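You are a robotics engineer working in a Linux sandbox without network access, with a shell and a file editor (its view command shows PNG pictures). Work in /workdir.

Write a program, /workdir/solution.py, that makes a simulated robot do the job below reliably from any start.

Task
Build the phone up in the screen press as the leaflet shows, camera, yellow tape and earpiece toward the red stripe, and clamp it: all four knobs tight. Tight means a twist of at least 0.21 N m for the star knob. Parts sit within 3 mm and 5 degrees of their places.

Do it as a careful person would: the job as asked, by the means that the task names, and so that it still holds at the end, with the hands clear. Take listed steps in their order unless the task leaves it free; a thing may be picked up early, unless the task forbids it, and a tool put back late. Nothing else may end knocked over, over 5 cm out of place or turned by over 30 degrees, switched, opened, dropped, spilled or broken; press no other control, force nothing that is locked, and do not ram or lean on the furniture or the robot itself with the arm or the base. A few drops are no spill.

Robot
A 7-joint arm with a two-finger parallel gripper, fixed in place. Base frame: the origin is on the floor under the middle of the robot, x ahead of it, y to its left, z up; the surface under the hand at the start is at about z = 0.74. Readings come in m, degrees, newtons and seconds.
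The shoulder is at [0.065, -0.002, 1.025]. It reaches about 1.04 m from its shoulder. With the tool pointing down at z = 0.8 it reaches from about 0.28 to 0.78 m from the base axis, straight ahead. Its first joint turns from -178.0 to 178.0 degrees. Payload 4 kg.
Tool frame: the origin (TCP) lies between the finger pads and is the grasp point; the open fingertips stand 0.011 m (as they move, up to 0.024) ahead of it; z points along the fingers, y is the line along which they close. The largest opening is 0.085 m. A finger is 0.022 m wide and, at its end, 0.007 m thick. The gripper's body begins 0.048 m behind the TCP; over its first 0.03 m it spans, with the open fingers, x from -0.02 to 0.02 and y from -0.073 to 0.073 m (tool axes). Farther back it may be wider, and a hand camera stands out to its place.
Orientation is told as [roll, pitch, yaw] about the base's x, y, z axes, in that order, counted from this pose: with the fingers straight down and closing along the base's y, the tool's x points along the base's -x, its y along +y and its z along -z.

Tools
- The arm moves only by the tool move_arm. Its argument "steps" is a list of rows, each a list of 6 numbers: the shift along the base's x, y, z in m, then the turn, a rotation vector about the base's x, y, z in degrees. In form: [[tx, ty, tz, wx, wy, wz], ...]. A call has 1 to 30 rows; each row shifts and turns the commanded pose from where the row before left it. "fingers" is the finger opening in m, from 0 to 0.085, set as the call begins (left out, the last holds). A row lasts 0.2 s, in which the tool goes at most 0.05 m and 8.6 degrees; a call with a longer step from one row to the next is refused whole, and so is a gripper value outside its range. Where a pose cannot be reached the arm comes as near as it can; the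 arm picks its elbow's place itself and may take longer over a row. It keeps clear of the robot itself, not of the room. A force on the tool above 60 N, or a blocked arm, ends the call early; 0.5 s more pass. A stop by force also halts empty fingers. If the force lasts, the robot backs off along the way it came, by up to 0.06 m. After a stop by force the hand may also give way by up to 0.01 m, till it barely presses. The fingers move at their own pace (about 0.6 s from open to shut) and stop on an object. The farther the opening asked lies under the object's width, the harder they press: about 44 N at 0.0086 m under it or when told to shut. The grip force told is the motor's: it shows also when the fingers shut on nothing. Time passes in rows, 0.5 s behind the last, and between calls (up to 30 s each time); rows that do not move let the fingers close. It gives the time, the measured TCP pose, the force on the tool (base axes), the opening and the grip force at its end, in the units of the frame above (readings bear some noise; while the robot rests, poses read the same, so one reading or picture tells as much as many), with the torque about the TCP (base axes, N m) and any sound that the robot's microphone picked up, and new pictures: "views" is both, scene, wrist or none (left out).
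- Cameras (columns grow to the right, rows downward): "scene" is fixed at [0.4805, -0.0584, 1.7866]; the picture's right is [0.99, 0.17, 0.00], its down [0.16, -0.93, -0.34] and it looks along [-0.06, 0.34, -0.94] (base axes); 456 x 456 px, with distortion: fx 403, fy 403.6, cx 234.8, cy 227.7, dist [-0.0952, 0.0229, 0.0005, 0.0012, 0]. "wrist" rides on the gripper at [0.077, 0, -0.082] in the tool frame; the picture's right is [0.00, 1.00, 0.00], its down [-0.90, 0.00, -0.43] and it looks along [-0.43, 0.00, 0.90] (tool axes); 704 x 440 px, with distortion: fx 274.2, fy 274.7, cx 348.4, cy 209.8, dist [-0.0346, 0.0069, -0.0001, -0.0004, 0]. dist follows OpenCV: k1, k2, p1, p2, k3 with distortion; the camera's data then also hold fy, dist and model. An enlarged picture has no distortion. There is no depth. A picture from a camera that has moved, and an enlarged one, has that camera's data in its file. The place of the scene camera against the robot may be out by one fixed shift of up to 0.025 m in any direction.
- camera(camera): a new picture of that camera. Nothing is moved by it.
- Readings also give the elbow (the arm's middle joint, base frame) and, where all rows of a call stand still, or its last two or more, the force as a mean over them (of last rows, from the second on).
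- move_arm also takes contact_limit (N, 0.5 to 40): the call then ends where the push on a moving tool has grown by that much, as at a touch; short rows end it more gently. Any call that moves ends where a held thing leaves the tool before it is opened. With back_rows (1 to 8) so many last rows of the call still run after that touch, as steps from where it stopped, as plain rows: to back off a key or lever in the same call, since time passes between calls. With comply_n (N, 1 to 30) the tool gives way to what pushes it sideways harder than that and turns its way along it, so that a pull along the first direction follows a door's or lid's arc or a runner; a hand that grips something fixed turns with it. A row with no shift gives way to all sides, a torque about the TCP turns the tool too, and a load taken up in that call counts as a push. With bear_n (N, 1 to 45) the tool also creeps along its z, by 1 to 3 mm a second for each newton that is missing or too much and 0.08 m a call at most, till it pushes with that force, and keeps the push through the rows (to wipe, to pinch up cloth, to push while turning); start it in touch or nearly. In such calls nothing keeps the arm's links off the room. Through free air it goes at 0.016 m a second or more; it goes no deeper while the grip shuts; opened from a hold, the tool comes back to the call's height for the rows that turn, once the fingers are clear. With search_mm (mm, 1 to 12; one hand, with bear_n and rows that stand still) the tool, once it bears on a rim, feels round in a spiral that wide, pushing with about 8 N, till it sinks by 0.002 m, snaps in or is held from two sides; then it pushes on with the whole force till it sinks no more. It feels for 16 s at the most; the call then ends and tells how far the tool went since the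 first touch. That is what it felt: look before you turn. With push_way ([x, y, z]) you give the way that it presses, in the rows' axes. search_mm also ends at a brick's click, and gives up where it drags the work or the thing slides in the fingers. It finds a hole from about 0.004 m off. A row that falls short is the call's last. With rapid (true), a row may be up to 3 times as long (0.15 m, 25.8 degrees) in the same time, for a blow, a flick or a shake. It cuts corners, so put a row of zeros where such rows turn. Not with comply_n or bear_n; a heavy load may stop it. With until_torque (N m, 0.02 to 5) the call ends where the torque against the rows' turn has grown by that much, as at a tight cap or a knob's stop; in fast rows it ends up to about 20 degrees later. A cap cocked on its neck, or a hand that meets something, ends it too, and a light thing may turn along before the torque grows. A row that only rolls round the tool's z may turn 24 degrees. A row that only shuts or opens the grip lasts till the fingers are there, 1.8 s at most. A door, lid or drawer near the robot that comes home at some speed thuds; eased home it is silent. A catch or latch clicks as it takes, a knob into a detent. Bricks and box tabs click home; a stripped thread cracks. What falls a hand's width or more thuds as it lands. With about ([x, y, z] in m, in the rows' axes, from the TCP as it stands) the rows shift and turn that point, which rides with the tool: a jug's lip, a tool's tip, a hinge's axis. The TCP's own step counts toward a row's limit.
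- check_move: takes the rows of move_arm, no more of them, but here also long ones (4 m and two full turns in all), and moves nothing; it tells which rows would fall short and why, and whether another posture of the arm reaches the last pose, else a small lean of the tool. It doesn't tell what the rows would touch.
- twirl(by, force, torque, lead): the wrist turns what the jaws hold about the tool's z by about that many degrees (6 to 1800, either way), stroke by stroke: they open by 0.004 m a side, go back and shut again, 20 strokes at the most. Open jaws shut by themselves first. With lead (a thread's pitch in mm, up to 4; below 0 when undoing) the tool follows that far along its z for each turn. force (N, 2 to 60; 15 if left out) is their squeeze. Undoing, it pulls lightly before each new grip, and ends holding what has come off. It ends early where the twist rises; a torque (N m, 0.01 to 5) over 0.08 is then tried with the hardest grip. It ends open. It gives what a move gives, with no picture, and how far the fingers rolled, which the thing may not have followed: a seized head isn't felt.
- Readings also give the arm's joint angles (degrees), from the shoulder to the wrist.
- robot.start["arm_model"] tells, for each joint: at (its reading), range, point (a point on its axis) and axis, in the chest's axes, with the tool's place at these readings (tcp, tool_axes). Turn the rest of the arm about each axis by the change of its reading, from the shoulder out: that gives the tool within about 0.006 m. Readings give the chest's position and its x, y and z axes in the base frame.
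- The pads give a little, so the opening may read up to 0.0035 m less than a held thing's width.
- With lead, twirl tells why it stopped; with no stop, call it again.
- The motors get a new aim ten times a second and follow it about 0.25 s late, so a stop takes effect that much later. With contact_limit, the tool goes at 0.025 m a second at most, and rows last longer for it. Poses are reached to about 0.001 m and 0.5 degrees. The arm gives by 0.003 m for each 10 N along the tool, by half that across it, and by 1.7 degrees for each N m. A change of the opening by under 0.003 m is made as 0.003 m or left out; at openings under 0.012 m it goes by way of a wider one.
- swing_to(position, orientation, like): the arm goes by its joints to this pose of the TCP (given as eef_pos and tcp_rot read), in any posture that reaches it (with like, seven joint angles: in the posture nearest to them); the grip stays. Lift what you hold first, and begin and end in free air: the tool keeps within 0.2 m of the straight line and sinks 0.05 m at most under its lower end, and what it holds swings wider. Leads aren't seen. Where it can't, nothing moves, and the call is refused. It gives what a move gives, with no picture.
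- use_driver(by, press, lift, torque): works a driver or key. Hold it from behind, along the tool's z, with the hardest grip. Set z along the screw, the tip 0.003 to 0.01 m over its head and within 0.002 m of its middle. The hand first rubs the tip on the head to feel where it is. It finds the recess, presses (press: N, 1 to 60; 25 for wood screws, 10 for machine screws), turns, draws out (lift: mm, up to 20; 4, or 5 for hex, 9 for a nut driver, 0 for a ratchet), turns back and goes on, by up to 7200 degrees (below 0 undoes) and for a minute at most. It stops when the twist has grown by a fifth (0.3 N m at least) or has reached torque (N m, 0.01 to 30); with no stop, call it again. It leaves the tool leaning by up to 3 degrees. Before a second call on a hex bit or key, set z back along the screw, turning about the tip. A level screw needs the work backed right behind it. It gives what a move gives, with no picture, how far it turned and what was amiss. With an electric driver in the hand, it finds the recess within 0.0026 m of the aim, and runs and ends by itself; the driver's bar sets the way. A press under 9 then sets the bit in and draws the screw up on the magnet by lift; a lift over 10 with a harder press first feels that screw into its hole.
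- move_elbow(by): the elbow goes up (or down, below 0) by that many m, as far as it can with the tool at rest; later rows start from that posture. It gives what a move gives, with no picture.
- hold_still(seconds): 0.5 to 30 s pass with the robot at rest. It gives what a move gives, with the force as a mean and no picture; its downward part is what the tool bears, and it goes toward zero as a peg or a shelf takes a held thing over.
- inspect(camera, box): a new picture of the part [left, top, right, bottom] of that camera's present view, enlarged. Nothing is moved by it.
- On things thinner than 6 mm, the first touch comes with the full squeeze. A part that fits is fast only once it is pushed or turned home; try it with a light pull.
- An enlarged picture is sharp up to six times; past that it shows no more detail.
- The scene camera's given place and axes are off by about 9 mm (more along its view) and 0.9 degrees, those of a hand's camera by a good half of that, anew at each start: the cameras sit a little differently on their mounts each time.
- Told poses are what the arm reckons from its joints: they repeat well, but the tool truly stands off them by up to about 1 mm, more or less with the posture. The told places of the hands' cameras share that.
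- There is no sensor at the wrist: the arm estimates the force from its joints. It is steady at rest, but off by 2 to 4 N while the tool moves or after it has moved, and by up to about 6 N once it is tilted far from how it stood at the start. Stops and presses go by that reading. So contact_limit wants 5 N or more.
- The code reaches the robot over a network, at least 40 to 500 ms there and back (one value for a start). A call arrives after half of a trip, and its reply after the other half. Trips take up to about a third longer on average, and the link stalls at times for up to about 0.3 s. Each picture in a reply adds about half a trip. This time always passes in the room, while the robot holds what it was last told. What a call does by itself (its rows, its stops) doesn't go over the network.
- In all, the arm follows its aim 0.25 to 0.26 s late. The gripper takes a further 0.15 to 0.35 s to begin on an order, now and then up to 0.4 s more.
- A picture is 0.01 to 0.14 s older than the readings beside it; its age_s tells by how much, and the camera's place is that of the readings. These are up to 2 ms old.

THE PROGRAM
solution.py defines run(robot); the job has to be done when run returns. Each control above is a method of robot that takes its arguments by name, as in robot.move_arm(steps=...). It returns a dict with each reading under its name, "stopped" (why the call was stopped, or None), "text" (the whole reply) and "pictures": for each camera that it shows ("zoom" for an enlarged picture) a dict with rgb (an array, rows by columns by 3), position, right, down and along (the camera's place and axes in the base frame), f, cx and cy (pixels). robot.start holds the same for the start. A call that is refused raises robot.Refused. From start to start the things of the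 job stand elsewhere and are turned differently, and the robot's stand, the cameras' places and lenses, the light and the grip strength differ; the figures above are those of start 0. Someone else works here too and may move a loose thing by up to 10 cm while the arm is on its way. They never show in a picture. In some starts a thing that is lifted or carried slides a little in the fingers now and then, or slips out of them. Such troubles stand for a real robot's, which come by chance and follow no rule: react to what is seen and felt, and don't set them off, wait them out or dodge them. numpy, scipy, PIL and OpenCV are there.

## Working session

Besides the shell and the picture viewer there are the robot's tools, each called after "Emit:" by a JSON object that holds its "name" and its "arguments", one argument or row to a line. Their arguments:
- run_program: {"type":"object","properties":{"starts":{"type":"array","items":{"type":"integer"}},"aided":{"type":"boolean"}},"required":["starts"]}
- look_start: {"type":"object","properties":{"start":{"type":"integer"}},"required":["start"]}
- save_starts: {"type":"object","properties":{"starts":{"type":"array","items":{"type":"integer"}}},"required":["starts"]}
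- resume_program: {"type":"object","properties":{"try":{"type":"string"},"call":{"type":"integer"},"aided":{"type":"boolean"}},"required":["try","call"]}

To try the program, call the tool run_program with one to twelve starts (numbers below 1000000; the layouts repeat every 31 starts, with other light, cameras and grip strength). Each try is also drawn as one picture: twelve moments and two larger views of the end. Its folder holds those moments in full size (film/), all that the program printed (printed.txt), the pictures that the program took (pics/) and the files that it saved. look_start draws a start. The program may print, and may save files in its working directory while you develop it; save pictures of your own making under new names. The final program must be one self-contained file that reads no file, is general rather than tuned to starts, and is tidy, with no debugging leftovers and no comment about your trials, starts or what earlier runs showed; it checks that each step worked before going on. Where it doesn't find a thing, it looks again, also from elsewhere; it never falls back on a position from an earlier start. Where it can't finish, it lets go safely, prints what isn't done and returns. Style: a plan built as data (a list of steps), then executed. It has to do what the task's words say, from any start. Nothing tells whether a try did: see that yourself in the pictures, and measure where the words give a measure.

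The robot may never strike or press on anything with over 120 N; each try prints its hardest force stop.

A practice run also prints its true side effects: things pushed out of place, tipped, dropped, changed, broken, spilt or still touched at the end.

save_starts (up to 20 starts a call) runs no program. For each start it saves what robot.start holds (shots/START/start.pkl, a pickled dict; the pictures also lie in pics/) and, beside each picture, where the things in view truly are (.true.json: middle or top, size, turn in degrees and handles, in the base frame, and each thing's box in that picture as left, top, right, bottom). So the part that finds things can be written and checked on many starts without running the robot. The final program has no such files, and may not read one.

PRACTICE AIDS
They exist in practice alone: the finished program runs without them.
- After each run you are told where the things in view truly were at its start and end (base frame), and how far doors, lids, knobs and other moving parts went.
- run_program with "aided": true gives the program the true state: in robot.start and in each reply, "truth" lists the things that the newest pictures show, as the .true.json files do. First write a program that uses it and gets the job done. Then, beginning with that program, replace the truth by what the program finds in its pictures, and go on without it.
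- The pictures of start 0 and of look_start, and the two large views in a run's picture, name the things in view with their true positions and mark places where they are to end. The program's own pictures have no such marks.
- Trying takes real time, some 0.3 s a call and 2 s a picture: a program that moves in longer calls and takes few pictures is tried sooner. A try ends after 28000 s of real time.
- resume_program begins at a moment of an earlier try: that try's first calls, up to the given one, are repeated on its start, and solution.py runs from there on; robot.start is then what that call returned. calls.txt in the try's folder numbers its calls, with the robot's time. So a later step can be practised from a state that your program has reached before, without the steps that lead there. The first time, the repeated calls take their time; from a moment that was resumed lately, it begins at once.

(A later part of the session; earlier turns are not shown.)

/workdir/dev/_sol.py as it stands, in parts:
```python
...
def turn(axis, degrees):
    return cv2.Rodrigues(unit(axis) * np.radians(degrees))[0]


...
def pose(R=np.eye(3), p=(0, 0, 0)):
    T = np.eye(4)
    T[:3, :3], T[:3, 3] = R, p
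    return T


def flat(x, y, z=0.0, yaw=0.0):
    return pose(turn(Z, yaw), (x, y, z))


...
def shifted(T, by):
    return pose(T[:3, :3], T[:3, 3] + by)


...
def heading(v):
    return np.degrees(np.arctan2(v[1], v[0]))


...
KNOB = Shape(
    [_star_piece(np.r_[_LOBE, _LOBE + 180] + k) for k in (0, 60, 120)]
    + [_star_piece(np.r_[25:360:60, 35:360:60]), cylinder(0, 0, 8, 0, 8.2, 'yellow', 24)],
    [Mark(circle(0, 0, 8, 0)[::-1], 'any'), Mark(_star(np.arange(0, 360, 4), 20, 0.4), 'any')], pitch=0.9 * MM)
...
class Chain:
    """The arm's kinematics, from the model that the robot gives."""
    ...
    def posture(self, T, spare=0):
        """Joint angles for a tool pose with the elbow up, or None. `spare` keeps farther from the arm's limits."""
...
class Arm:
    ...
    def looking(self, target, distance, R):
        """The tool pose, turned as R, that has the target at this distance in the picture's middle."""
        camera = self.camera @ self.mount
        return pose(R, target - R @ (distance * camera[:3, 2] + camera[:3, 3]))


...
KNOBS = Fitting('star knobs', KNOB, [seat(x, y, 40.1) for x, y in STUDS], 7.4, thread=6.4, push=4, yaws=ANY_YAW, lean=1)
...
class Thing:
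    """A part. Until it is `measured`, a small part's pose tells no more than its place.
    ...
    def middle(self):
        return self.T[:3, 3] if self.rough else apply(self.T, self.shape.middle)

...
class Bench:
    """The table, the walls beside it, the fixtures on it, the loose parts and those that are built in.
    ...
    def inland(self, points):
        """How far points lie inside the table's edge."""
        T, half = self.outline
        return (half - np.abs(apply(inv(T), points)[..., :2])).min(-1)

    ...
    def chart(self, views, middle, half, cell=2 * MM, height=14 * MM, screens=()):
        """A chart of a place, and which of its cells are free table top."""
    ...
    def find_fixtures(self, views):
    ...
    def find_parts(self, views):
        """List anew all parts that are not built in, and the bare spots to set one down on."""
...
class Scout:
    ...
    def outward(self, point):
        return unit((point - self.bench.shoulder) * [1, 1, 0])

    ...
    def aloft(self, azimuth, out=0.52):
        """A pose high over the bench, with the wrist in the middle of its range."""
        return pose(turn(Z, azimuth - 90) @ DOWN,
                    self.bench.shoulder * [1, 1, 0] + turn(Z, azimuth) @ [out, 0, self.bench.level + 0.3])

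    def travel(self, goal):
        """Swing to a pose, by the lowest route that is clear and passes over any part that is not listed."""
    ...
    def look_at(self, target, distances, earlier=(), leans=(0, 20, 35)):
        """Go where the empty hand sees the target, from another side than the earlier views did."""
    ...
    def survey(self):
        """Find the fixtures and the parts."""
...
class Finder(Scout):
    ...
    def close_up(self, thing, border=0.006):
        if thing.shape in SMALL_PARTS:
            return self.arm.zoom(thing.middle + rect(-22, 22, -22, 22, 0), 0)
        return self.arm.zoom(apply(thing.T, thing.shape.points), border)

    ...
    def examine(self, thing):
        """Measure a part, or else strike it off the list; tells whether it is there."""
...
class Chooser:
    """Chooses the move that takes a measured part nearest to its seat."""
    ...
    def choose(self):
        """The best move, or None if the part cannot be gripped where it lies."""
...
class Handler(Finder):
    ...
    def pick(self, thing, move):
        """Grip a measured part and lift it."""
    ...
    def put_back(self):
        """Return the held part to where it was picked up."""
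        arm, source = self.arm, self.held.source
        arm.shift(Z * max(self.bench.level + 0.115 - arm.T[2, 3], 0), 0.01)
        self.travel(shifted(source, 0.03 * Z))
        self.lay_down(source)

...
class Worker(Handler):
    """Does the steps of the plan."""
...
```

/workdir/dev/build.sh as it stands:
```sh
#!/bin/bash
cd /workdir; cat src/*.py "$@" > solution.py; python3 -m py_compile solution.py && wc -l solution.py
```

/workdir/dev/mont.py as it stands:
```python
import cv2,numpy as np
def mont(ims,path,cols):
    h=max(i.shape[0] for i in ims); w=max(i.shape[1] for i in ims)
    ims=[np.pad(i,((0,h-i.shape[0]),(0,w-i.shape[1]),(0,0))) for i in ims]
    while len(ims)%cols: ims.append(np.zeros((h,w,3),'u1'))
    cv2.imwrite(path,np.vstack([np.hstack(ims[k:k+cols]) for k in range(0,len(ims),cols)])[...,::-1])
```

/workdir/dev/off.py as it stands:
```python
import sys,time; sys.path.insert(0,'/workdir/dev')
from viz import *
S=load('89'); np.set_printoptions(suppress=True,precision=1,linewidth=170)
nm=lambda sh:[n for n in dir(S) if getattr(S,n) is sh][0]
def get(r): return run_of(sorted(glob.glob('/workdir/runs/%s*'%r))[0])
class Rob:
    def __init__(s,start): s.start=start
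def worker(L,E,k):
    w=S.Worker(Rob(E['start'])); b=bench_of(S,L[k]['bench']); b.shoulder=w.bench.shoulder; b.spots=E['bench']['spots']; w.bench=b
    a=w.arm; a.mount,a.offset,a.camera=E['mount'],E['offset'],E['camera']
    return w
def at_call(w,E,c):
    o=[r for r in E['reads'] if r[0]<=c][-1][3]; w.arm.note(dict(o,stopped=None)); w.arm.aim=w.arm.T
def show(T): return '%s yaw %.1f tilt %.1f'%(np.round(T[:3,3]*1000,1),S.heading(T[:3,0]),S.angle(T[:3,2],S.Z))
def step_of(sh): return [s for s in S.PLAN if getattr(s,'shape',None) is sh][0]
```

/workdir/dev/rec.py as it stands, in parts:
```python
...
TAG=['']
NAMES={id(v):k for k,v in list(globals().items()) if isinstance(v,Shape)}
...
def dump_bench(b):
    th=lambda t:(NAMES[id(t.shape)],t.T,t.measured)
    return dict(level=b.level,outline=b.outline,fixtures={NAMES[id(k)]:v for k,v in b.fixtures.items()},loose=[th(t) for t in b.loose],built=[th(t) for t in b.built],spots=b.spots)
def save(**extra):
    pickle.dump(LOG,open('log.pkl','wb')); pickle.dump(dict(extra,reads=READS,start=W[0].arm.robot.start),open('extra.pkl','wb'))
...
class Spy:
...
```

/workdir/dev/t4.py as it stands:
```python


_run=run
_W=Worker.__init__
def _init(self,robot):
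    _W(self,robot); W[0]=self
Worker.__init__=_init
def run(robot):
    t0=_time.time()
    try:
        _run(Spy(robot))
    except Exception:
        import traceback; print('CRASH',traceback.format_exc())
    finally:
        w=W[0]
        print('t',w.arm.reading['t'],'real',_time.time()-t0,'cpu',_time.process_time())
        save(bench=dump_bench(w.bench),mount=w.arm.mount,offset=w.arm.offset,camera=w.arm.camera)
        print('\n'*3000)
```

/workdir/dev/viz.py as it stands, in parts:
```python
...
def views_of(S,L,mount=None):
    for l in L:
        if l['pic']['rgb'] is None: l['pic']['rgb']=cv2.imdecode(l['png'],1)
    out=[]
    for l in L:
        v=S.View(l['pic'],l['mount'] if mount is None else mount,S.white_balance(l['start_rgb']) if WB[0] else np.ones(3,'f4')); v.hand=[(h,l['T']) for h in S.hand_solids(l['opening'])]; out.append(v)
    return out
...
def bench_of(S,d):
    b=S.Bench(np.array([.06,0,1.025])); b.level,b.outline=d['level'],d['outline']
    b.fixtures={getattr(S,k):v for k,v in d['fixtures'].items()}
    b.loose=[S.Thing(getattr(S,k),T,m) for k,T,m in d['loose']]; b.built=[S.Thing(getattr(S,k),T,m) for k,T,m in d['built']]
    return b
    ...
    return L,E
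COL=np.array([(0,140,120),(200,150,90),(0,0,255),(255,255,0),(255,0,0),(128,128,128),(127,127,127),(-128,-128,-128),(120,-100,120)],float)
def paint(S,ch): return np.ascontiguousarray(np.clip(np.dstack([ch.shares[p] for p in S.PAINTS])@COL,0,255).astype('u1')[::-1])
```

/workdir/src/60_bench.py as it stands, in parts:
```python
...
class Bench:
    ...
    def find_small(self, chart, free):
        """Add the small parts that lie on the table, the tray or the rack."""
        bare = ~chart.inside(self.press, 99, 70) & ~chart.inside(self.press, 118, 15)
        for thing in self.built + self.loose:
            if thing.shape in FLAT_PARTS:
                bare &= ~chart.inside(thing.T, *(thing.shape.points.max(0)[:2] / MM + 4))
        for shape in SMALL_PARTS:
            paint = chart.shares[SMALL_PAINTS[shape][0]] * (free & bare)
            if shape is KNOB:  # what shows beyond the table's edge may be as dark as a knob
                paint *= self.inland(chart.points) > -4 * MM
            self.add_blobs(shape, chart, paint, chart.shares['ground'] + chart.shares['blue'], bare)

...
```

View /workdir/dev/m.png

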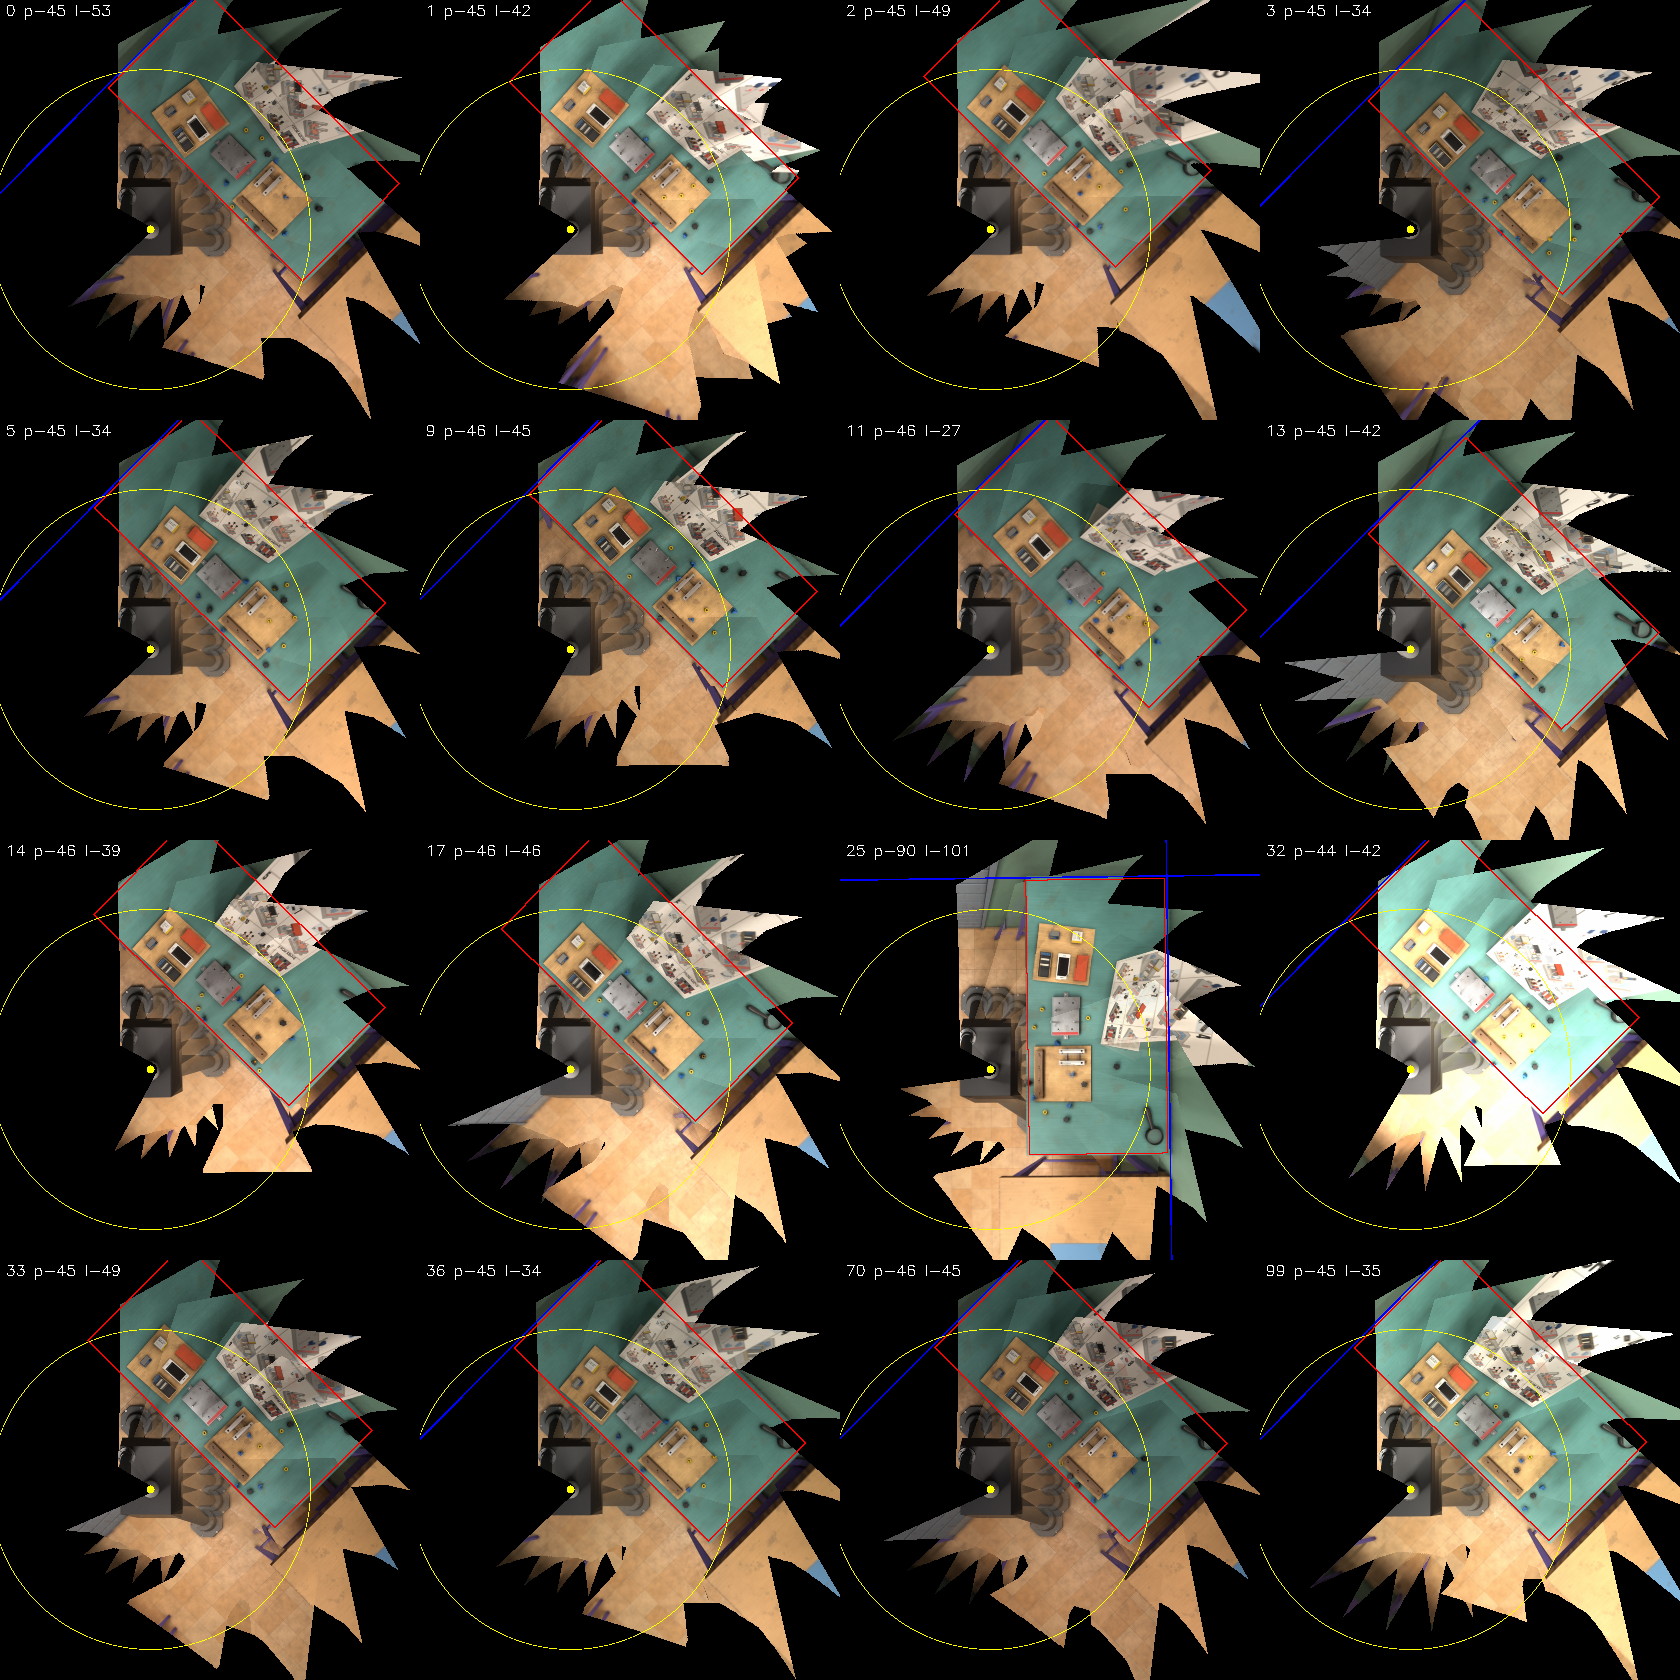

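```bash
cd /workdir; cat > dev/q4.py <<'EOF'
import sys; sys.path.insert(0,'dev')
from off import *
L,E=get('069'); vs=views_of(S,L,E['mount'])
b=S.Bench(S.Chain(E['start']).shoulder); b.level=E['bench']['level']; b.fixtures={S.PRESS:E['bench']['fixtures']['PRESS']}; b.find_fixtures(vs[:9])
print(show(b.outline[0]),b.outline[1]*1e3,b.inland(np.array([.258,-.067,.75]))*1e3)
ims=[]
for a,z in ((0,9),(16,25),(25,36),(36,47)):
    b.find_parts(vs[a:z]); print([(np.round(t.middle[:2]*1e3),round(float(t.doubt),2)) for t in b.loose if t.shape is S.KNOB],len(b.loose))
    ch,free=b.chart(vs[a:z],np.array([.258,-.067,0]),0.08)
    im=paint(S,ch); im[(b.inland(ch.points)<-.004)[::-1]]//=2; ims.append(cv2.resize(im,None,fx=5,fy=5,interpolation=0))
    g=np.uint8(255*ch.shares['plain'][::-1]); g[(b.inland(ch.points)<-.004)[::-1]]//=2; ims.append(cv2.resize(np.dstack([g]*3),None,fx=5,fy=5,interpolation=0))
mont(ims,'dev/m.png',4)
EOF
python3 dev/q4.py
```

```text
[590.2 265.7 754.6] yaw 0.7 tilt 0.0 [347.5 687.5] 10.956025389154078
[(array([ 444., -250.]), 0.05), (array([687.,  17.]), 0.05), (array([530., -75.]), 0.05), (array([260., -70.]), 0.33)] 19Traceback (most recent call last):
  File "/workdir/dev/q4.py", line 10, in <module>
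    im=paint(S,ch); im[(b.inland(ch.points)<-.004)[::-1]]//=2; ims.append(cv2.resize(im,None,fx=5,fy=5,interpolation=0))
  File "/workdir/dev/viz.py", line 48, in paint
    def paint(S,ch): return np.ascontiguousarray(np.clip(np.dstack([ch.shares[p] for p in S.PAINTS])@COL,0,255).astype('u1')[::-1])
                                                         ~~~~~~~~~~~~~~~~~~~~~~~~~~~~~~~~~~~~~~~~~~~^~~~
ValueError: matmul: Input operand 1 has a mismatch in its core dimension 0, with gufunc signature (n?,k),(k,m?)->(n?,m?) (size 9 is different from 10)
```

View /workdir/dev/m.png

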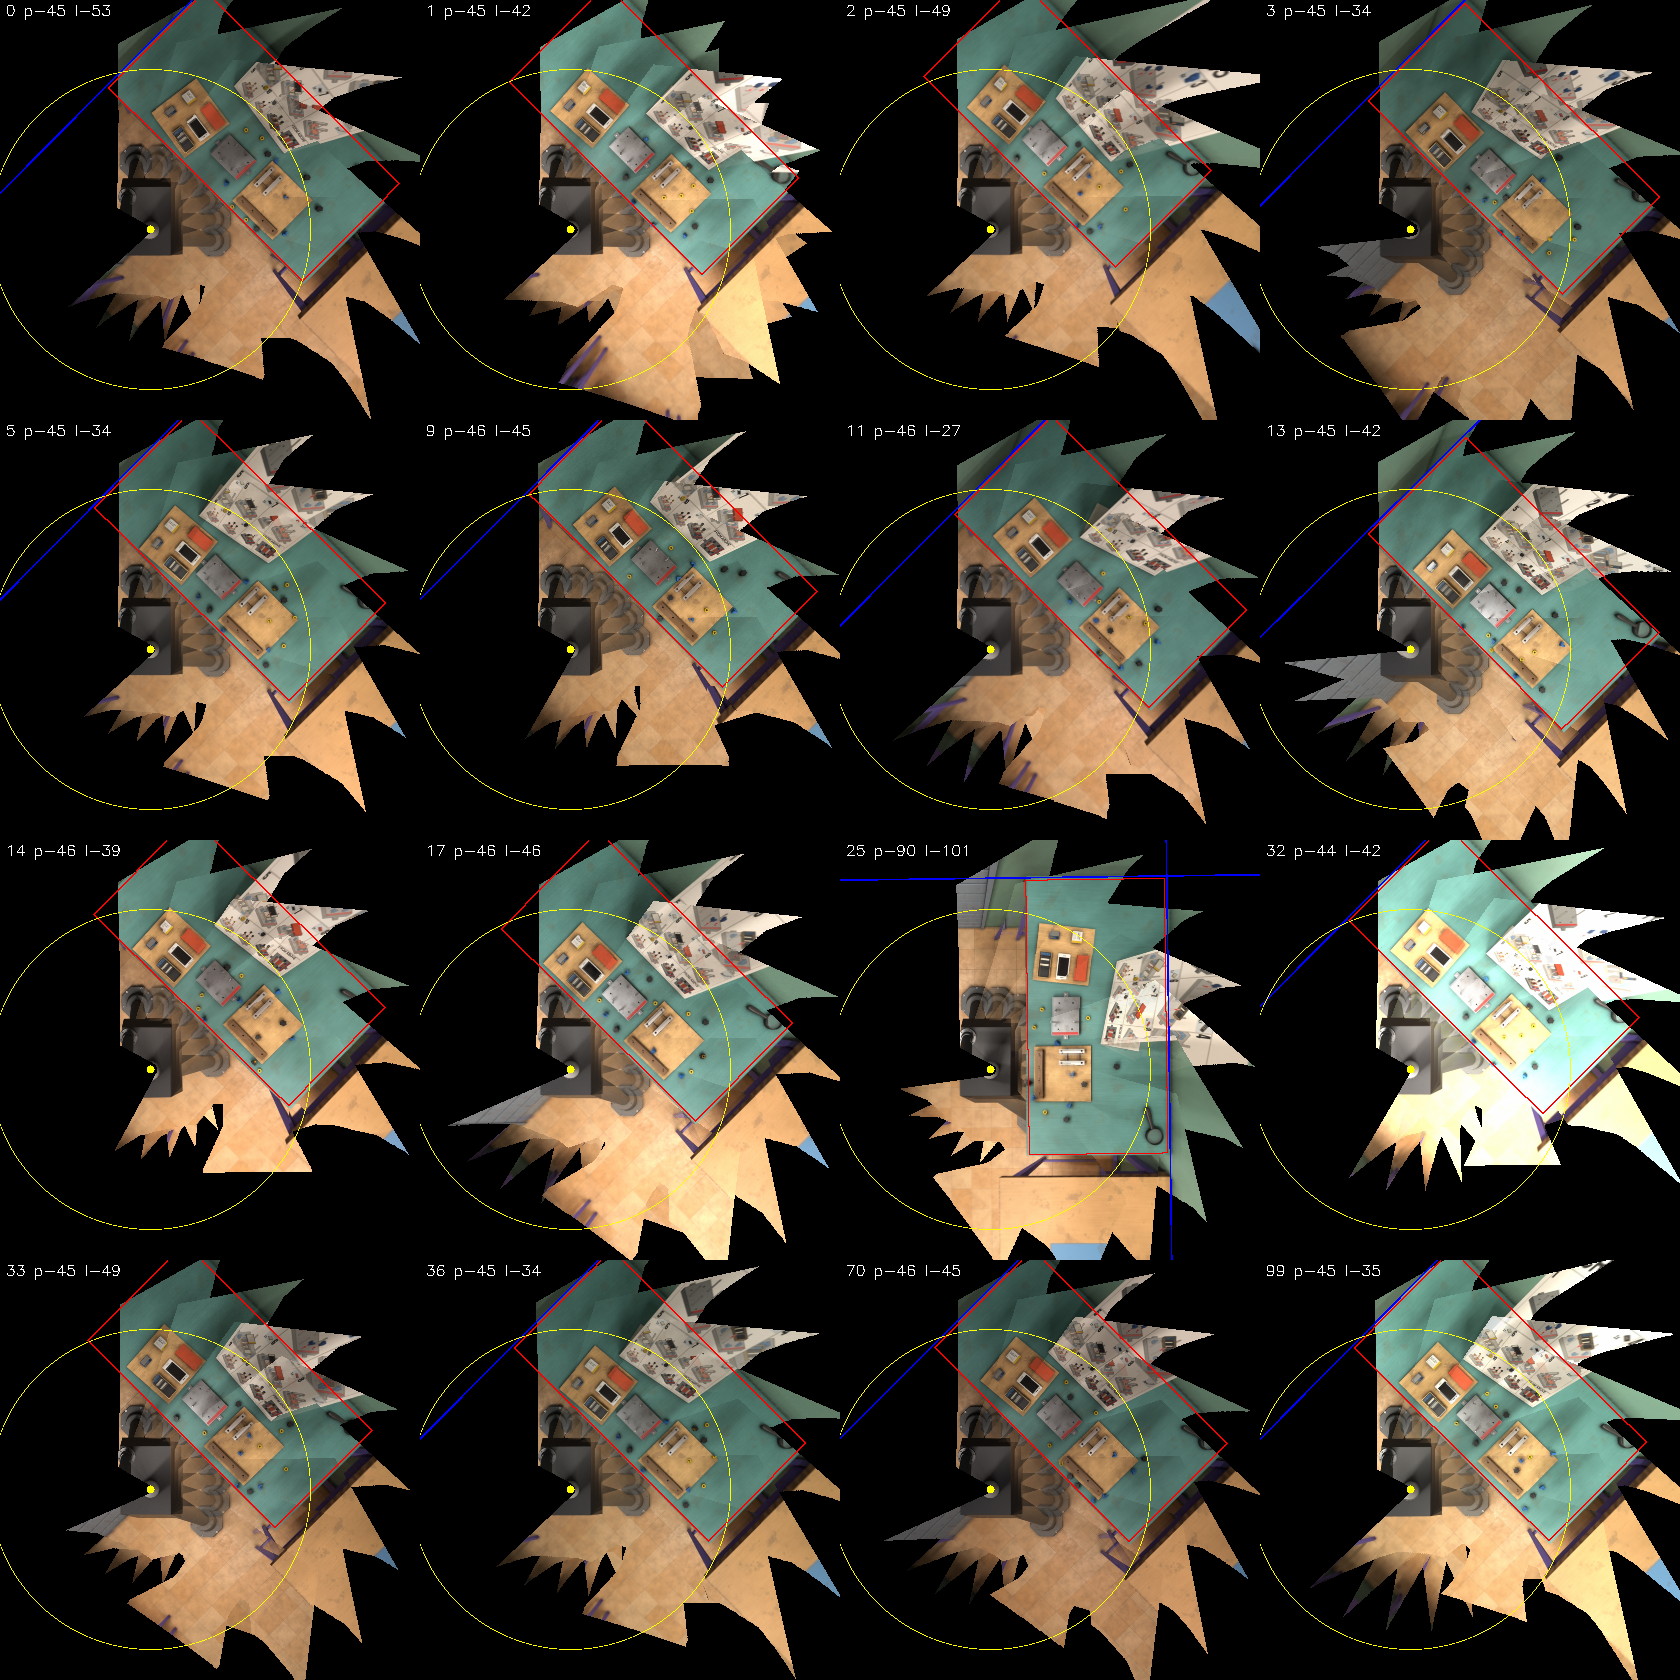

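```bash
cd /workdir; sed -i 's/(120,-100,120)\],float)/(120,-100,120),(60,60,-100)],float)/' dev/viz.py; sed -i "s/    b.loose=\[S.Thing/    b.walls=[S.Box(*w) for w in d.get('walls',[])]\n    b.loose=[S.Thing/" dev/viz.py; sed -i "s/return dict(level=b.level,outline=b.outline,/return dict(level=b.level,outline=b.outline,walls=[(w.T,w.half) for w in b.walls],/" dev/rec.py; python3 dev/q4.py && python3 -c "
import cv2; im=cv2.imread('/workdir/dev/m.png'); cv2.imwrite('/workdir/dev/m.png',cv2.resize(im,None,fx=.6,fy=.6,interpolation=cv2.INTER_AREA))"
```

```text
[590.2 265.7 754.6] yaw 0.7 tilt 0.0 [347.5 687.5] 10.956025389154078
[(array([ 444., -250.]), 0.05), (array([687.,  17.]), 0.05), (array([530., -75.]), 0.05), (array([260., -70.]), 0.33)] 19
[(array([687.,  17.]), 0.04), (array([ 443., -250.]), 0.05), (array([531., -75.]), 0.06), (array([260., -70.]), 0.32)] 19
[(array([ 443., -251.]), 0.05), (array([688.,  16.]), 0.06), (array([528., -75.]), 0.08), (array([749., 539.]), 0.57)] 19
[(array([534., -75.]), 0.04), (array([686.,  17.]), 0.04), (array([ 443., -248.]), 0.06), (array([259., -68.]), 0.27)] 19
```

View /workdir/dev/m.png

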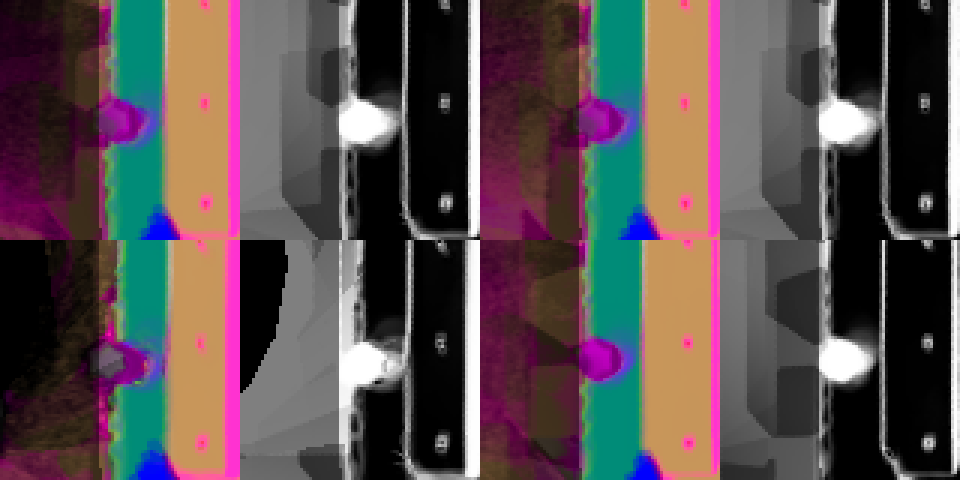

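```bash
cd /workdir; sed -i 's/paint \*= self.inland(chart.points) > -4 \* MM/paint *= self.inland(chart.points) > 0/' src/60_bench.py; python3 dev/q4.py; cat > dev/t13.py <<'EOF'

def run(robot):
    w=Worker(Spy(robot)); b=w.bench
    try:
        w.survey()
        print([(NAMES[id(t.shape)],np.round(t.middle[:2]*1e3),round(float(t.doubt),2)) for t in b.loose if t.shape is KNOB])
        for again in range(2):
            th=min((t for t in b.loose if t.shape is KNOB),key=lambda t:b.inland(t.middle))
            if not w.examine(th): break
            mv=Chooser(w.arm.chain,b,th,KNOBS).choose()
            w.pick(th,mv); w.put_back()
            w.travel(w.aloft(30))
        th=min((t for t in b.loose if t.shape is KNOB),key=lambda t:b.inland(t.middle)); vs=[]
        TAG[0]='more'
        for k in range(6):
            w.look_at(th.middle,(0.17,0.21),vs); vs.append(w.close_up(th))
    except Exception:
        import traceback; print('CRASH',traceback.format_exc())
    finally:
        save(bench=dump_bench(w.bench),mount=w.arm.mount,offset=w.arm.offset,camera=w.arm.camera); print('\n'*3000)
EOF
dev/build.sh dev/rec.py dev/t4.py dev/t13.py
```

```text
[590.2 265.7 754.6] yaw 0.7 tilt 0.0 [347.5 687.5] 10.956025389154078
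[(array([ 444., -250.]), 0.05), (array([687.,  17.]), 0.05), (array([530., -75.]), 0.05), (array([262., -70.]), 0.35)] 19
[(array([687.,  17.]), 0.04), (array([ 443., -250.]), 0.05), (array([531., -75.]), 0.06), (array([262., -70.]), 0.34)] 19
[(array([ 443., -251.]), 0.05), (array([688.,  16.]), 0.06), (array([528., -75.]), 0.08), (array([264., -70.]), 0.45)] 19
[(array([534., -75.]), 0.04), (array([686.,  17.]), 0.04), (array([ 443., -248.]), 0.06), (array([261., -68.]), 0.29)] 19
2638 solution.py
```

Emit:
{"name": "run_program", "arguments": {
  "starts": [25,56,87]
}}

```text
start 25: the program ran to its end; ended at 106 s after 51 calls; force stops 0; side effects: none; picture: runs/070_start25/film.png
truly, at the start (base frame, m): gold phone housing middle [0.33, 0.522, 0.76], turned -97.0 degrees; blue logic board middle [0.377, 0.665, 0.758], turned -97.0 degrees; flat phone battery middle [0.486, 0.652, 0.758], turned -97.0 degrees; new phone screen middle [0.419, 0.512, 0.758], turned -97.0 degrees; orange pressure pad middle [0.509, 0.501, 0.76], turned -97.0 degrees; blue corner stop middle [0.396, 0.132, 0.746], turned 134.0 degrees; blue corner stop middle [0.288, -0.146, 0.759], turned -73.0 degrees; blue corner stop middle [0.477, -0.022, 0.759], turned -110.0 degrees; blue corner stop middle [0.457, -0.179, 0.751], turned -113.0 degrees; clamp bar middle [0.475, 0.093, 0.761], turned -90.0 degrees; clamp bar middle [0.475, 0.037, 0.761], turned -90.0 degrees; yellow spacer middle [0.549, 0.257, 0.745], turned 26.0 degrees; yellow spacer middle [0.32, 0.304, 0.745], turned -67.0 degrees; yellow spacer middle [0.338, -0.216, 0.745], turned -81.0 degrees; yellow spacer middle [0.283, 0.215, 0.745], turned -68.0 degrees; star knob middle [0.258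, -0.067, 0.75], turned 31.0 degrees
truly, at the end (base frame, m): gold phone housing middle [0.33, 0.522, 0.76], turned -97.0 degrees; blue logic board middle [0.377, 0.665, 0.758], turned -97.0 degrees; flat phone battery middle [0.486, 0.652, 0.758], turned -97.0 degrees; new phone screen middle [0.419, 0.512, 0.758], turned -97.0 degrees; orange pressure pad middle [0.509, 0.501, 0.76], turned -97.0 degrees; blue corner stop middle [0.396, 0.132, 0.746], turned 134.0 degrees; blue corner stop middle [0.288, -0.146, 0.759], turned -73.0 degrees; blue corner stop middle [0.477, -0.022, 0.759], turned -110.0 degrees; blue corner stop middle [0.457, -0.179, 0.751], turned -113.0 degrees; clamp bar middle [0.475, 0.093, 0.761], turned -90.0 degrees; clamp bar middle [0.475, 0.037, 0.761], turned -90.0 degrees; yellow spacer middle [0.549, 0.257, 0.745], turned 26.0 degrees; yellow spacer middle [0.32, 0.304, 0.745], turned -67.0 degrees; yellow spacer middle [0.338, -0.216, 0.745], turned -81.0 degrees; yellow spacer middle [0.283, 0.215, 0.745], turned -68.0 degrees; star knob middle [0.258, -0.067, 0.75], turned 31.0 degrees

start 56: the program ran to its end; ended at 141 s after 66 calls; force stops 0; side effects: none; picture: runs/070_start56/film.png
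truly, at the start (base frame, m): gold phone housing middle [0.33, 0.522, 0.76], turned -97.0 degrees; blue logic board middle [0.377, 0.665, 0.758], turned -97.0 degrees; flat phone battery middle [0.486, 0.652, 0.758], turned -97.0 degrees; new phone screen middle [0.419, 0.512, 0.758], turned -97.0 degrees; orange pressure pad middle [0.509, 0.501, 0.76], turned -97.0 degrees; blue corner stop middle [0.396, 0.132, 0.746], turned 134.0 degrees; blue corner stop middle [0.288, -0.146, 0.759], turned -73.0 degrees; blue corner stop middle [0.477, -0.022, 0.759], turned -110.0 degrees; blue corner stop middle [0.457, -0.179, 0.751], turned -113.0 degrees; clamp bar middle [0.475, 0.093, 0.761], turned -90.0 degrees; clamp bar middle [0.475, 0.037, 0.761], turned -90.0 degrees; yellow spacer middle [0.549, 0.257, 0.745], turned 26.0 degrees; yellow spacer middle [0.32, 0.304, 0.745], turned -67.0 degrees; yellow spacer middle [0.338, -0.216, 0.745], turned -81.0 degrees; yellow spacer middle [0.283, 0.215, 0.745], turned -68.0 degrees; star knob middle [0.258, -0.067, 0.75], turned 31.0 degrees
truly, at the end (base frame, m): gold phone housing middle [0.33, 0.522, 0.76], turned -97.0 degrees; blue logic board middle [0.377, 0.665, 0.758], turned -97.0 degrees; flat phone battery middle [0.486, 0.652, 0.758], turned -97.0 degrees; new phone screen middle [0.419, 0.512, 0.758], turned -97.0 degrees; orange pressure pad middle [0.509, 0.501, 0.76], turned -97.0 degrees; blue corner stop middle [0.396, 0.132, 0.746], turned 134.0 degrees; blue corner stop middle [0.288, -0.146, 0.759], turned -73.0 degrees; blue corner stop middle [0.477, -0.022, 0.759], turned -110.0 degrees; blue corner stop middle [0.457, -0.179, 0.751], turned -113.0 degrees; clamp bar middle [0.475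, 0.093, 0.761], turned -90.0 degrees; clamp bar middle [0.475, 0.037, 0.761], turned -90.0 degrees; yellow spacer middle [0.549, 0.257, 0.745], turned 26.0 degrees; yellow spacer middle [0.32, 0.304, 0.745], turned -67.0 degrees; yellow spacer middle [0.338, -0.216, 0.745], turned -81.0 degrees; yellow spacer middle [0.283, 0.215, 0.745], turned -68.0 degrees; star knob middle [0.258, -0.067, 0.75], turned 31.0 degrees

start 87: the program ran to its end; ended at 99 s after 51 calls; force stops 0; side effects: none; picture: runs/070_start87/film.png
truly, at the start (base frame, m): gold phone housing middle [0.33, 0.522, 0.76], turned -97.0 degrees; blue logic board middle [0.377, 0.665, 0.758], turned -97.0 degrees; flat phone battery middle [0.486, 0.652, 0.758], turned -97.0 degrees; new phone screen middle [0.419, 0.512, 0.758], turned -97.0 degrees; orange pressure pad middle [0.509, 0.501, 0.76], turned -97.0 degrees; blue corner stop middle [0.396, 0.132, 0.746], turned 134.0 degrees; blue corner stop middle [0.288, -0.146, 0.759], turned -73.0 degrees; blue corner stop middle [0.477, -0.022, 0.759], turned -110.0 degrees; blue corner stop middle [0.457, -0.179, 0.751], turned -113.0 degrees; clamp bar middle [0.475, 0.093, 0.761], turned -90.0 degrees; clamp bar middle [0.475, 0.037, 0.761], turned -90.0 degrees; yellow spacer middle [0.549, 0.257, 0.745], turned 26.0 degrees; yellow spacer middle [0.32, 0.304, 0.745], turned -67.0 degrees; yellow spacer middle [0.338, -0.216, 0.745], turned -81.0 degrees; yellow spacer middle [0.283, 0.215, 0.745], turned -68.0 degrees; star knob middle [0.258, -0.067, 0.75], turned 31.0 degrees
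truly, at the end (base frame, m): gold phone housing middle [0.33, 0.522, 0.76], turned -97.0 degrees; blue logic board middle [0.377, 0.665, 0.758], turned -97.0 degrees; flat phone battery middle [0.486, 0.652, 0.758], turned -97.0 degrees; new phone screen middle [0.419, 0.512, 0.758], turned -97.0 degrees; orange pressure pad middle [0.509, 0.501, 0.76], turned -97.0 degrees; blue corner stop middle [0.396, 0.132, 0.746], turned 134.0 degrees; blue corner stop middle [0.288, -0.146, 0.759], turned -73.0 degrees; blue corner stop middle [0.477, -0.022, 0.759], turned -110.0 degrees; blue corner stop middle [0.457, -0.179, 0.751], turned -113.0 degrees; clamp bar middle [0.475, 0.093, 0.761], turned -90.0 degrees; clamp bar middle [0.475, 0.037, 0.761], turned -90.0 degrees; yellow spacer middle [0.549, 0.257, 0.745], turned 26.0 degrees; yellow spacer middle [0.32, 0.304, 0.745], turned -67.0 degrees; yellow spacer middle [0.338, -0.216, 0.745], turned -81.0 degrees; yellow spacer middle [0.283, 0.215, 0.745], turned -68.0 degrees; star knob middle [0.258, -0.067, 0.75], turned 31.0 degrees
```

```bash
cd /workdir; dev/build.sh; for s in 25 56 87; do grep -v '^$' runs/070_start$s/printed.txt | cut -c1-400; tail -3 runs/070_start$s/calls.txt; done
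```

```text
2531 solution.py
 calibrate #48 p15 [439.4 268.8 758.2] yaw -90.0 tilt 0.0
[('KNOB', array([688.,  16.]), 0.05), ('KNOB', array([ 443., -250.]), 0.05), ('KNOB', array([531., -75.]), 0.06), ('KNOB', array([ 334., -105.]), -0.87)]
 examine_small #51 p16 KNOB False [ 333.9 -105.   772.8] yaw 0.0 tilt 0.0
CRASH Traceback (most recent call last):
  File "solution.py", line 2634, in run
    w.look_at(th.middle,(0.17,0.21),vs); vs.append(w.close_up(th))
    ~~~~~~~~~^^^^^^^^^^^^^^^^^^^^^^^^^^
  File "solution.py", line 1737, in look_at
    raise Blocked('no place to look from')
<run_path>.Blocked: no place to look from
49 103.8 s swing_to
50 105.1 s hold_still
51 105.4 s camera
 calibrate #48 p15 [440.8 269.7 758.6] yaw -90.2 tilt 0.0
[('KNOB', array([689.,  17.]), 0.04), ('KNOB', array([534., -74.]), 0.05), ('KNOB', array([ 446., -249.]), 0.06), ('KNOB', array([265., -67.]), 0.32)]
looking for a part: no place to look from
64 139.5 s swing_to
65 140.7 s hold_still
66 140.8 s inspect
 calibrate #48 p15 [439.6 269.5 757.4] yaw -89.8 tilt 0.0
[('KNOB', array([689.,  17.]), 0.05), ('KNOB', array([ 445., -250.]), 0.05), ('KNOB', array([533., -75.]), 0.06), ('KNOB', array([336., -93.]), -0.86)]
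 examine_small #51 p16 KNOB False [336.1 -92.8 772. ] yaw 0.0 tilt 0.0
CRASH Traceback (most recent call last):
  File "solution.py", line 2634, in run
    w.look_at(th.middle,(0.17,0.21),vs); vs.append(w.close_up(th))
    ~~~~~~~~~^^^^^^^^^^^^^^^^^^^^^^^^^^
  File "solution.py", line 1737, in look_at
    raise Blocked('no place to look from')
<run_path>.Blocked: no place to look from
49 97.8 s swing_to
50 99.1 s hold_still
51 99.2 s camera
```

```bash
cd /workdir; cat > dev/q5.py <<'EOF'
import sys; sys.path.insert(0,'dev')
from off import *
L,E=get('070_start56'); w=worker(L,E,-1); at_call(w,E,10**6); ch=w.arm.chain
print(ch.range.T,ch.upper,ch.fore,ch.hand,ch.shoulder*1e3)
tgt=np.array([.258,-.067,.755]); out=w.outward(tgt)
for lean in (35,20,0,-10,-20,-35):
    n=0
    for yaw in range(-180,180,20):
        T=w.arm.looking(tgt,0.17,S.turn(np.cross(out,S.Z),lean)@S.turn(S.Z,S.heading(out)+yaw)@S.DOWN)
        n+=ch.posture(T,2) is not None
    print('look',lean,n)
for r in (0.17,0.19,0.2,0.21,0.22,0.24,0.26,0.28,0.3):
  row=[]
  for lean in (0,-5,-10,-15,-20,-30):
    p=np.r_[ch.shoulder[:2],0]+out*r+[0,0,.77]
    T=S.pose(S.turn(np.cross(out,S.Z),lean)@S.turn(S.Z,S.heading(out)-90)@S.DOWN,p)
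    row.append(''.join('x' if ch.posture(S.shifted(T,dz*S.Z),sp) is not None else '.' for sp in (0,1,2) for dz in (0,0.035)))
  print(r,row)
T=S.pose(S.turn(S.Z,S.heading(out)-90)@S.DOWN,np.r_[ch.shoulder[:2],0]+out*.26+[0,0,.77]); print(ch.posture(T))
mv=S.Chooser(ch,w.bench,S.Thing(S.KNOB,S.flat(.258,-.067,.74,31),True),S.KNOBS).choose()
print(mv and (mv.final,show(S.flat(.258,-.067,.74,31)@mv.grip),show(mv.goal)))
EOF
python3 dev/q5.py; cat src/55_grips.py | sed -n 1,140p
```

```text
# ---------------------------------------------------------------- how the parts can be held

@dataclass
class Grips:
    """Poses of the tool in a part's frame, the part's width at each and how weak a hold that is."""
    poses: np.ndarray
    widths: np.ndarray
    weakness: np.ndarray

    def __add__(self, other):
        return Grips(*(np.concatenate(pair) for pair in zip(vars(self).values(), vars(other).values())))

    def __getitem__(self, some):
        return Grips(self.poses[some], self.widths[some], self.weakness[some])

    def leans(self, up):
        """How far the tool leans with this direction of the part up."""
        return np.degrees(np.arccos(np.clip(-self.poses[:, :3, 2] @ up, -1, 1)))

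    def lowest(self, up, play):
        """The level of the fingertips' lowest corner along this direction, shut or opened by `play`."""
        x, y, z, origin = np.abs(self.poses[:, :3, 0] @ up), np.abs(self.poses[:, :3, 1] @ up), \
            self.poses[:, :3, 2] @ up, self.poses[:, :3, 3] @ up
        return np.minimum(*(origin + z * fingertip(opening) - x * 11 * MM - y * (opening / 2 + 7.5 * MM)
                            for opening in (self.widths, self.widths + play)))


def grips_at(axis, way, points, width, weakness):
    """The grips that close along `axis`, point along `way` and have the fingertips at the points (mm)."""
    poses = [pose(R, point * MM - way * fingertip(width * MM))
             for R in (np.column_stack([np.cross(y, way), y, way]) for y in (axis, -axis)) for point in points]
    return Grips(np.array(poses).reshape(-1, 4, 4), np.full(len(poses), width * MM), np.tile(weakness, 2))


def slanted_grips(axis, width, corner, across, along, weakness=0.0):
    """Grips from all sides on a patch (mm) that both pads can press."""
    spots = np.array(corner) + [a * np.array(across) + b * np.array(along)
                                for a, b in product(np.linspace(0, 1, 7), np.linspace(0, 1, 13))]
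    axis, middle, grips = unit(axis), spots.mean(0), []
    depth, aside = np.array(list(product(np.arange(-1, 10), (0, -3, 3, -6, 6)))).T[:, :, None]
    for way in (turn(axis, spin) @ (-Z if abs(axis[2]) < 0.5 else X) for spin in range(0, 360, 5)):
        side = np.cross(axis, way)
        share = (((spots - middle) @ way < depth - 1) & (np.abs((spots - middle) @ side - aside) < 10.5)).mean(1)
        scant = np.maximum(4 - depth[:, 0] + ((spots - middle) @ way).min(), 0)
        cost = weakness + 6 * (1 - share) ** 2 + 1.5 * scant + np.abs(aside[:, 0]) / 8 + np.abs(depth[:, 0] - 7) / 10
        grips.append(grips_at(axis, way, (middle + depth * way + aside * side)[share > 0.3], width, cost[share > 0.3]))
    return sum(grips[1:], grips[0])


def edge_grips(axis, width, length, top, deepest=-6.5, middle=0.0, weakness=0.0):
    """Grips from above on two edges (mm) of a flat part. The deeper, the farther it can slide and still be held."""
    spots = [(aside, tips) for aside in (0, 6, -6, 14, -14, 26, -26, 40, -40) if abs(aside) < length / 2 - 6
             for tips in np.arange(top - 1.5, deepest - 0.1, -0.5)]
    points = np.array([(middle + aside) * np.abs(np.cross(axis, Z)) + tips * Z for aside, tips in spots])
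    cost = np.array([weakness + abs(aside) / 10 + abs(top - tips - 11.5) / 2 for aside, tips in spots])
    some = [grips_at(axis, turn(axis, lean) @ -Z, points, width, cost + abs(lean) / 5) for lean in (0, -15, 15)]
    return sum(some[1:], some[0])


@lru_cache(maxsize=None)
def grips_of(shape):
    if shape is STOP:
        return (slanted_grips(Y, 21, (-6, 4.5, 0), (9, 0, 0), (0, 0, 12))
                + slanted_grips(X, 21, (4.5, -6, 0), (0, 9, 0), (0, 0, 12))
                + slanted_grips((1, -1, 0), 29.7, (4.5, 4.5, 0), (0, 0, 0), (0, 0, 12), 0.5)
                + slanted_grips(Z, 23, (-1.8, -1.8, 2), (3.6, 0, 0), (0, 3.6, 0), 6))
    if shape is SPACER:
        return sum((slanted_grips(turn(Z, spin) @ X, 19, (0, 0, 0), (0, 0, 0), (0, 0, 10))
                    for spin in range(0, 180, 15)), slanted_grips(Z, 10, (-6, -6, 5), (12, 0, 0), (0, 12, 0), 1))
    if shape is KNOB:
        some = [slanted_grips(turn(Z, spin) @ X, 28.5, (0, 0, 9), (0, 0, 0), (0, 0, 10.5))
                for spin in range(0, 180, 30)]
        return sum(some[1:], some[0])
    if shape is BOARD:
        return (edge_grips(X, 36.8, 50, 1.2) + edge_grips(Y, 50, 36.8, 1.2, weakness=0.5)
                + edge_grips(Y, 44, 23, 3.9, 1.7, -5))
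    if shape is BATTERY:
        return edge_grips(X, 56.4, 50, 4.5) + edge_grips(Y, 50, 56.4, 4.5, weakness=0.5)
    if shape is BAR:
        upright, sides = edge_grips(X, 10, 120, 20, 2), [pose(turn(Y, 90 * k), (-0.01 * k, 0, 0.005)) for k in (1, -1)]
        return sum((replace(upright, poses=side @ upright.poses) for side in sides), edge_grips(X, 20, 120, 10))
    half_x, half_y, top = shape.points.max(0) / MM
    return edge_grips(Y, 2 * half_y, 2 * half_x, top)

Traceback (most recent call last):
  File "/workdir/dev/q5.py", line 3, in <module>
    L,E=get('070_start56'); w=worker(L,E,-1); at_call(w,E,10**6); ch=w.arm.chain
                                              ~~~~~~~^^^^^^^^^^^
  File "/workdir/dev/off.py", line 13, in at_call
    o=[r for r in E['reads'] if r[0]<=c][-1][3]; w.arm.note(dict(o,stopped=None)); w.arm.aim=w.arm.T
                                                 ~~~~~~~~~~^^^^^^^^^^^^^^^^^^^^^^
  File "/workdir/dev/_sol.py", line 1114, in note
    self.T = nudged(tool_pose(reading), self.offset)
                    ~~~~~~~~~^^^^^^^^^
  File "/workdir/dev/_sol.py", line 1088, in tool_pose
    return pose(Rotation.from_euler('xyz', reading['tcp_rot'], degrees=True).as_matrix() @ DOWN, reading['eef_pos'])
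                                           ~~~~~~~^^^^^^^^^^^
KeyError: 'tcp_rot'
```

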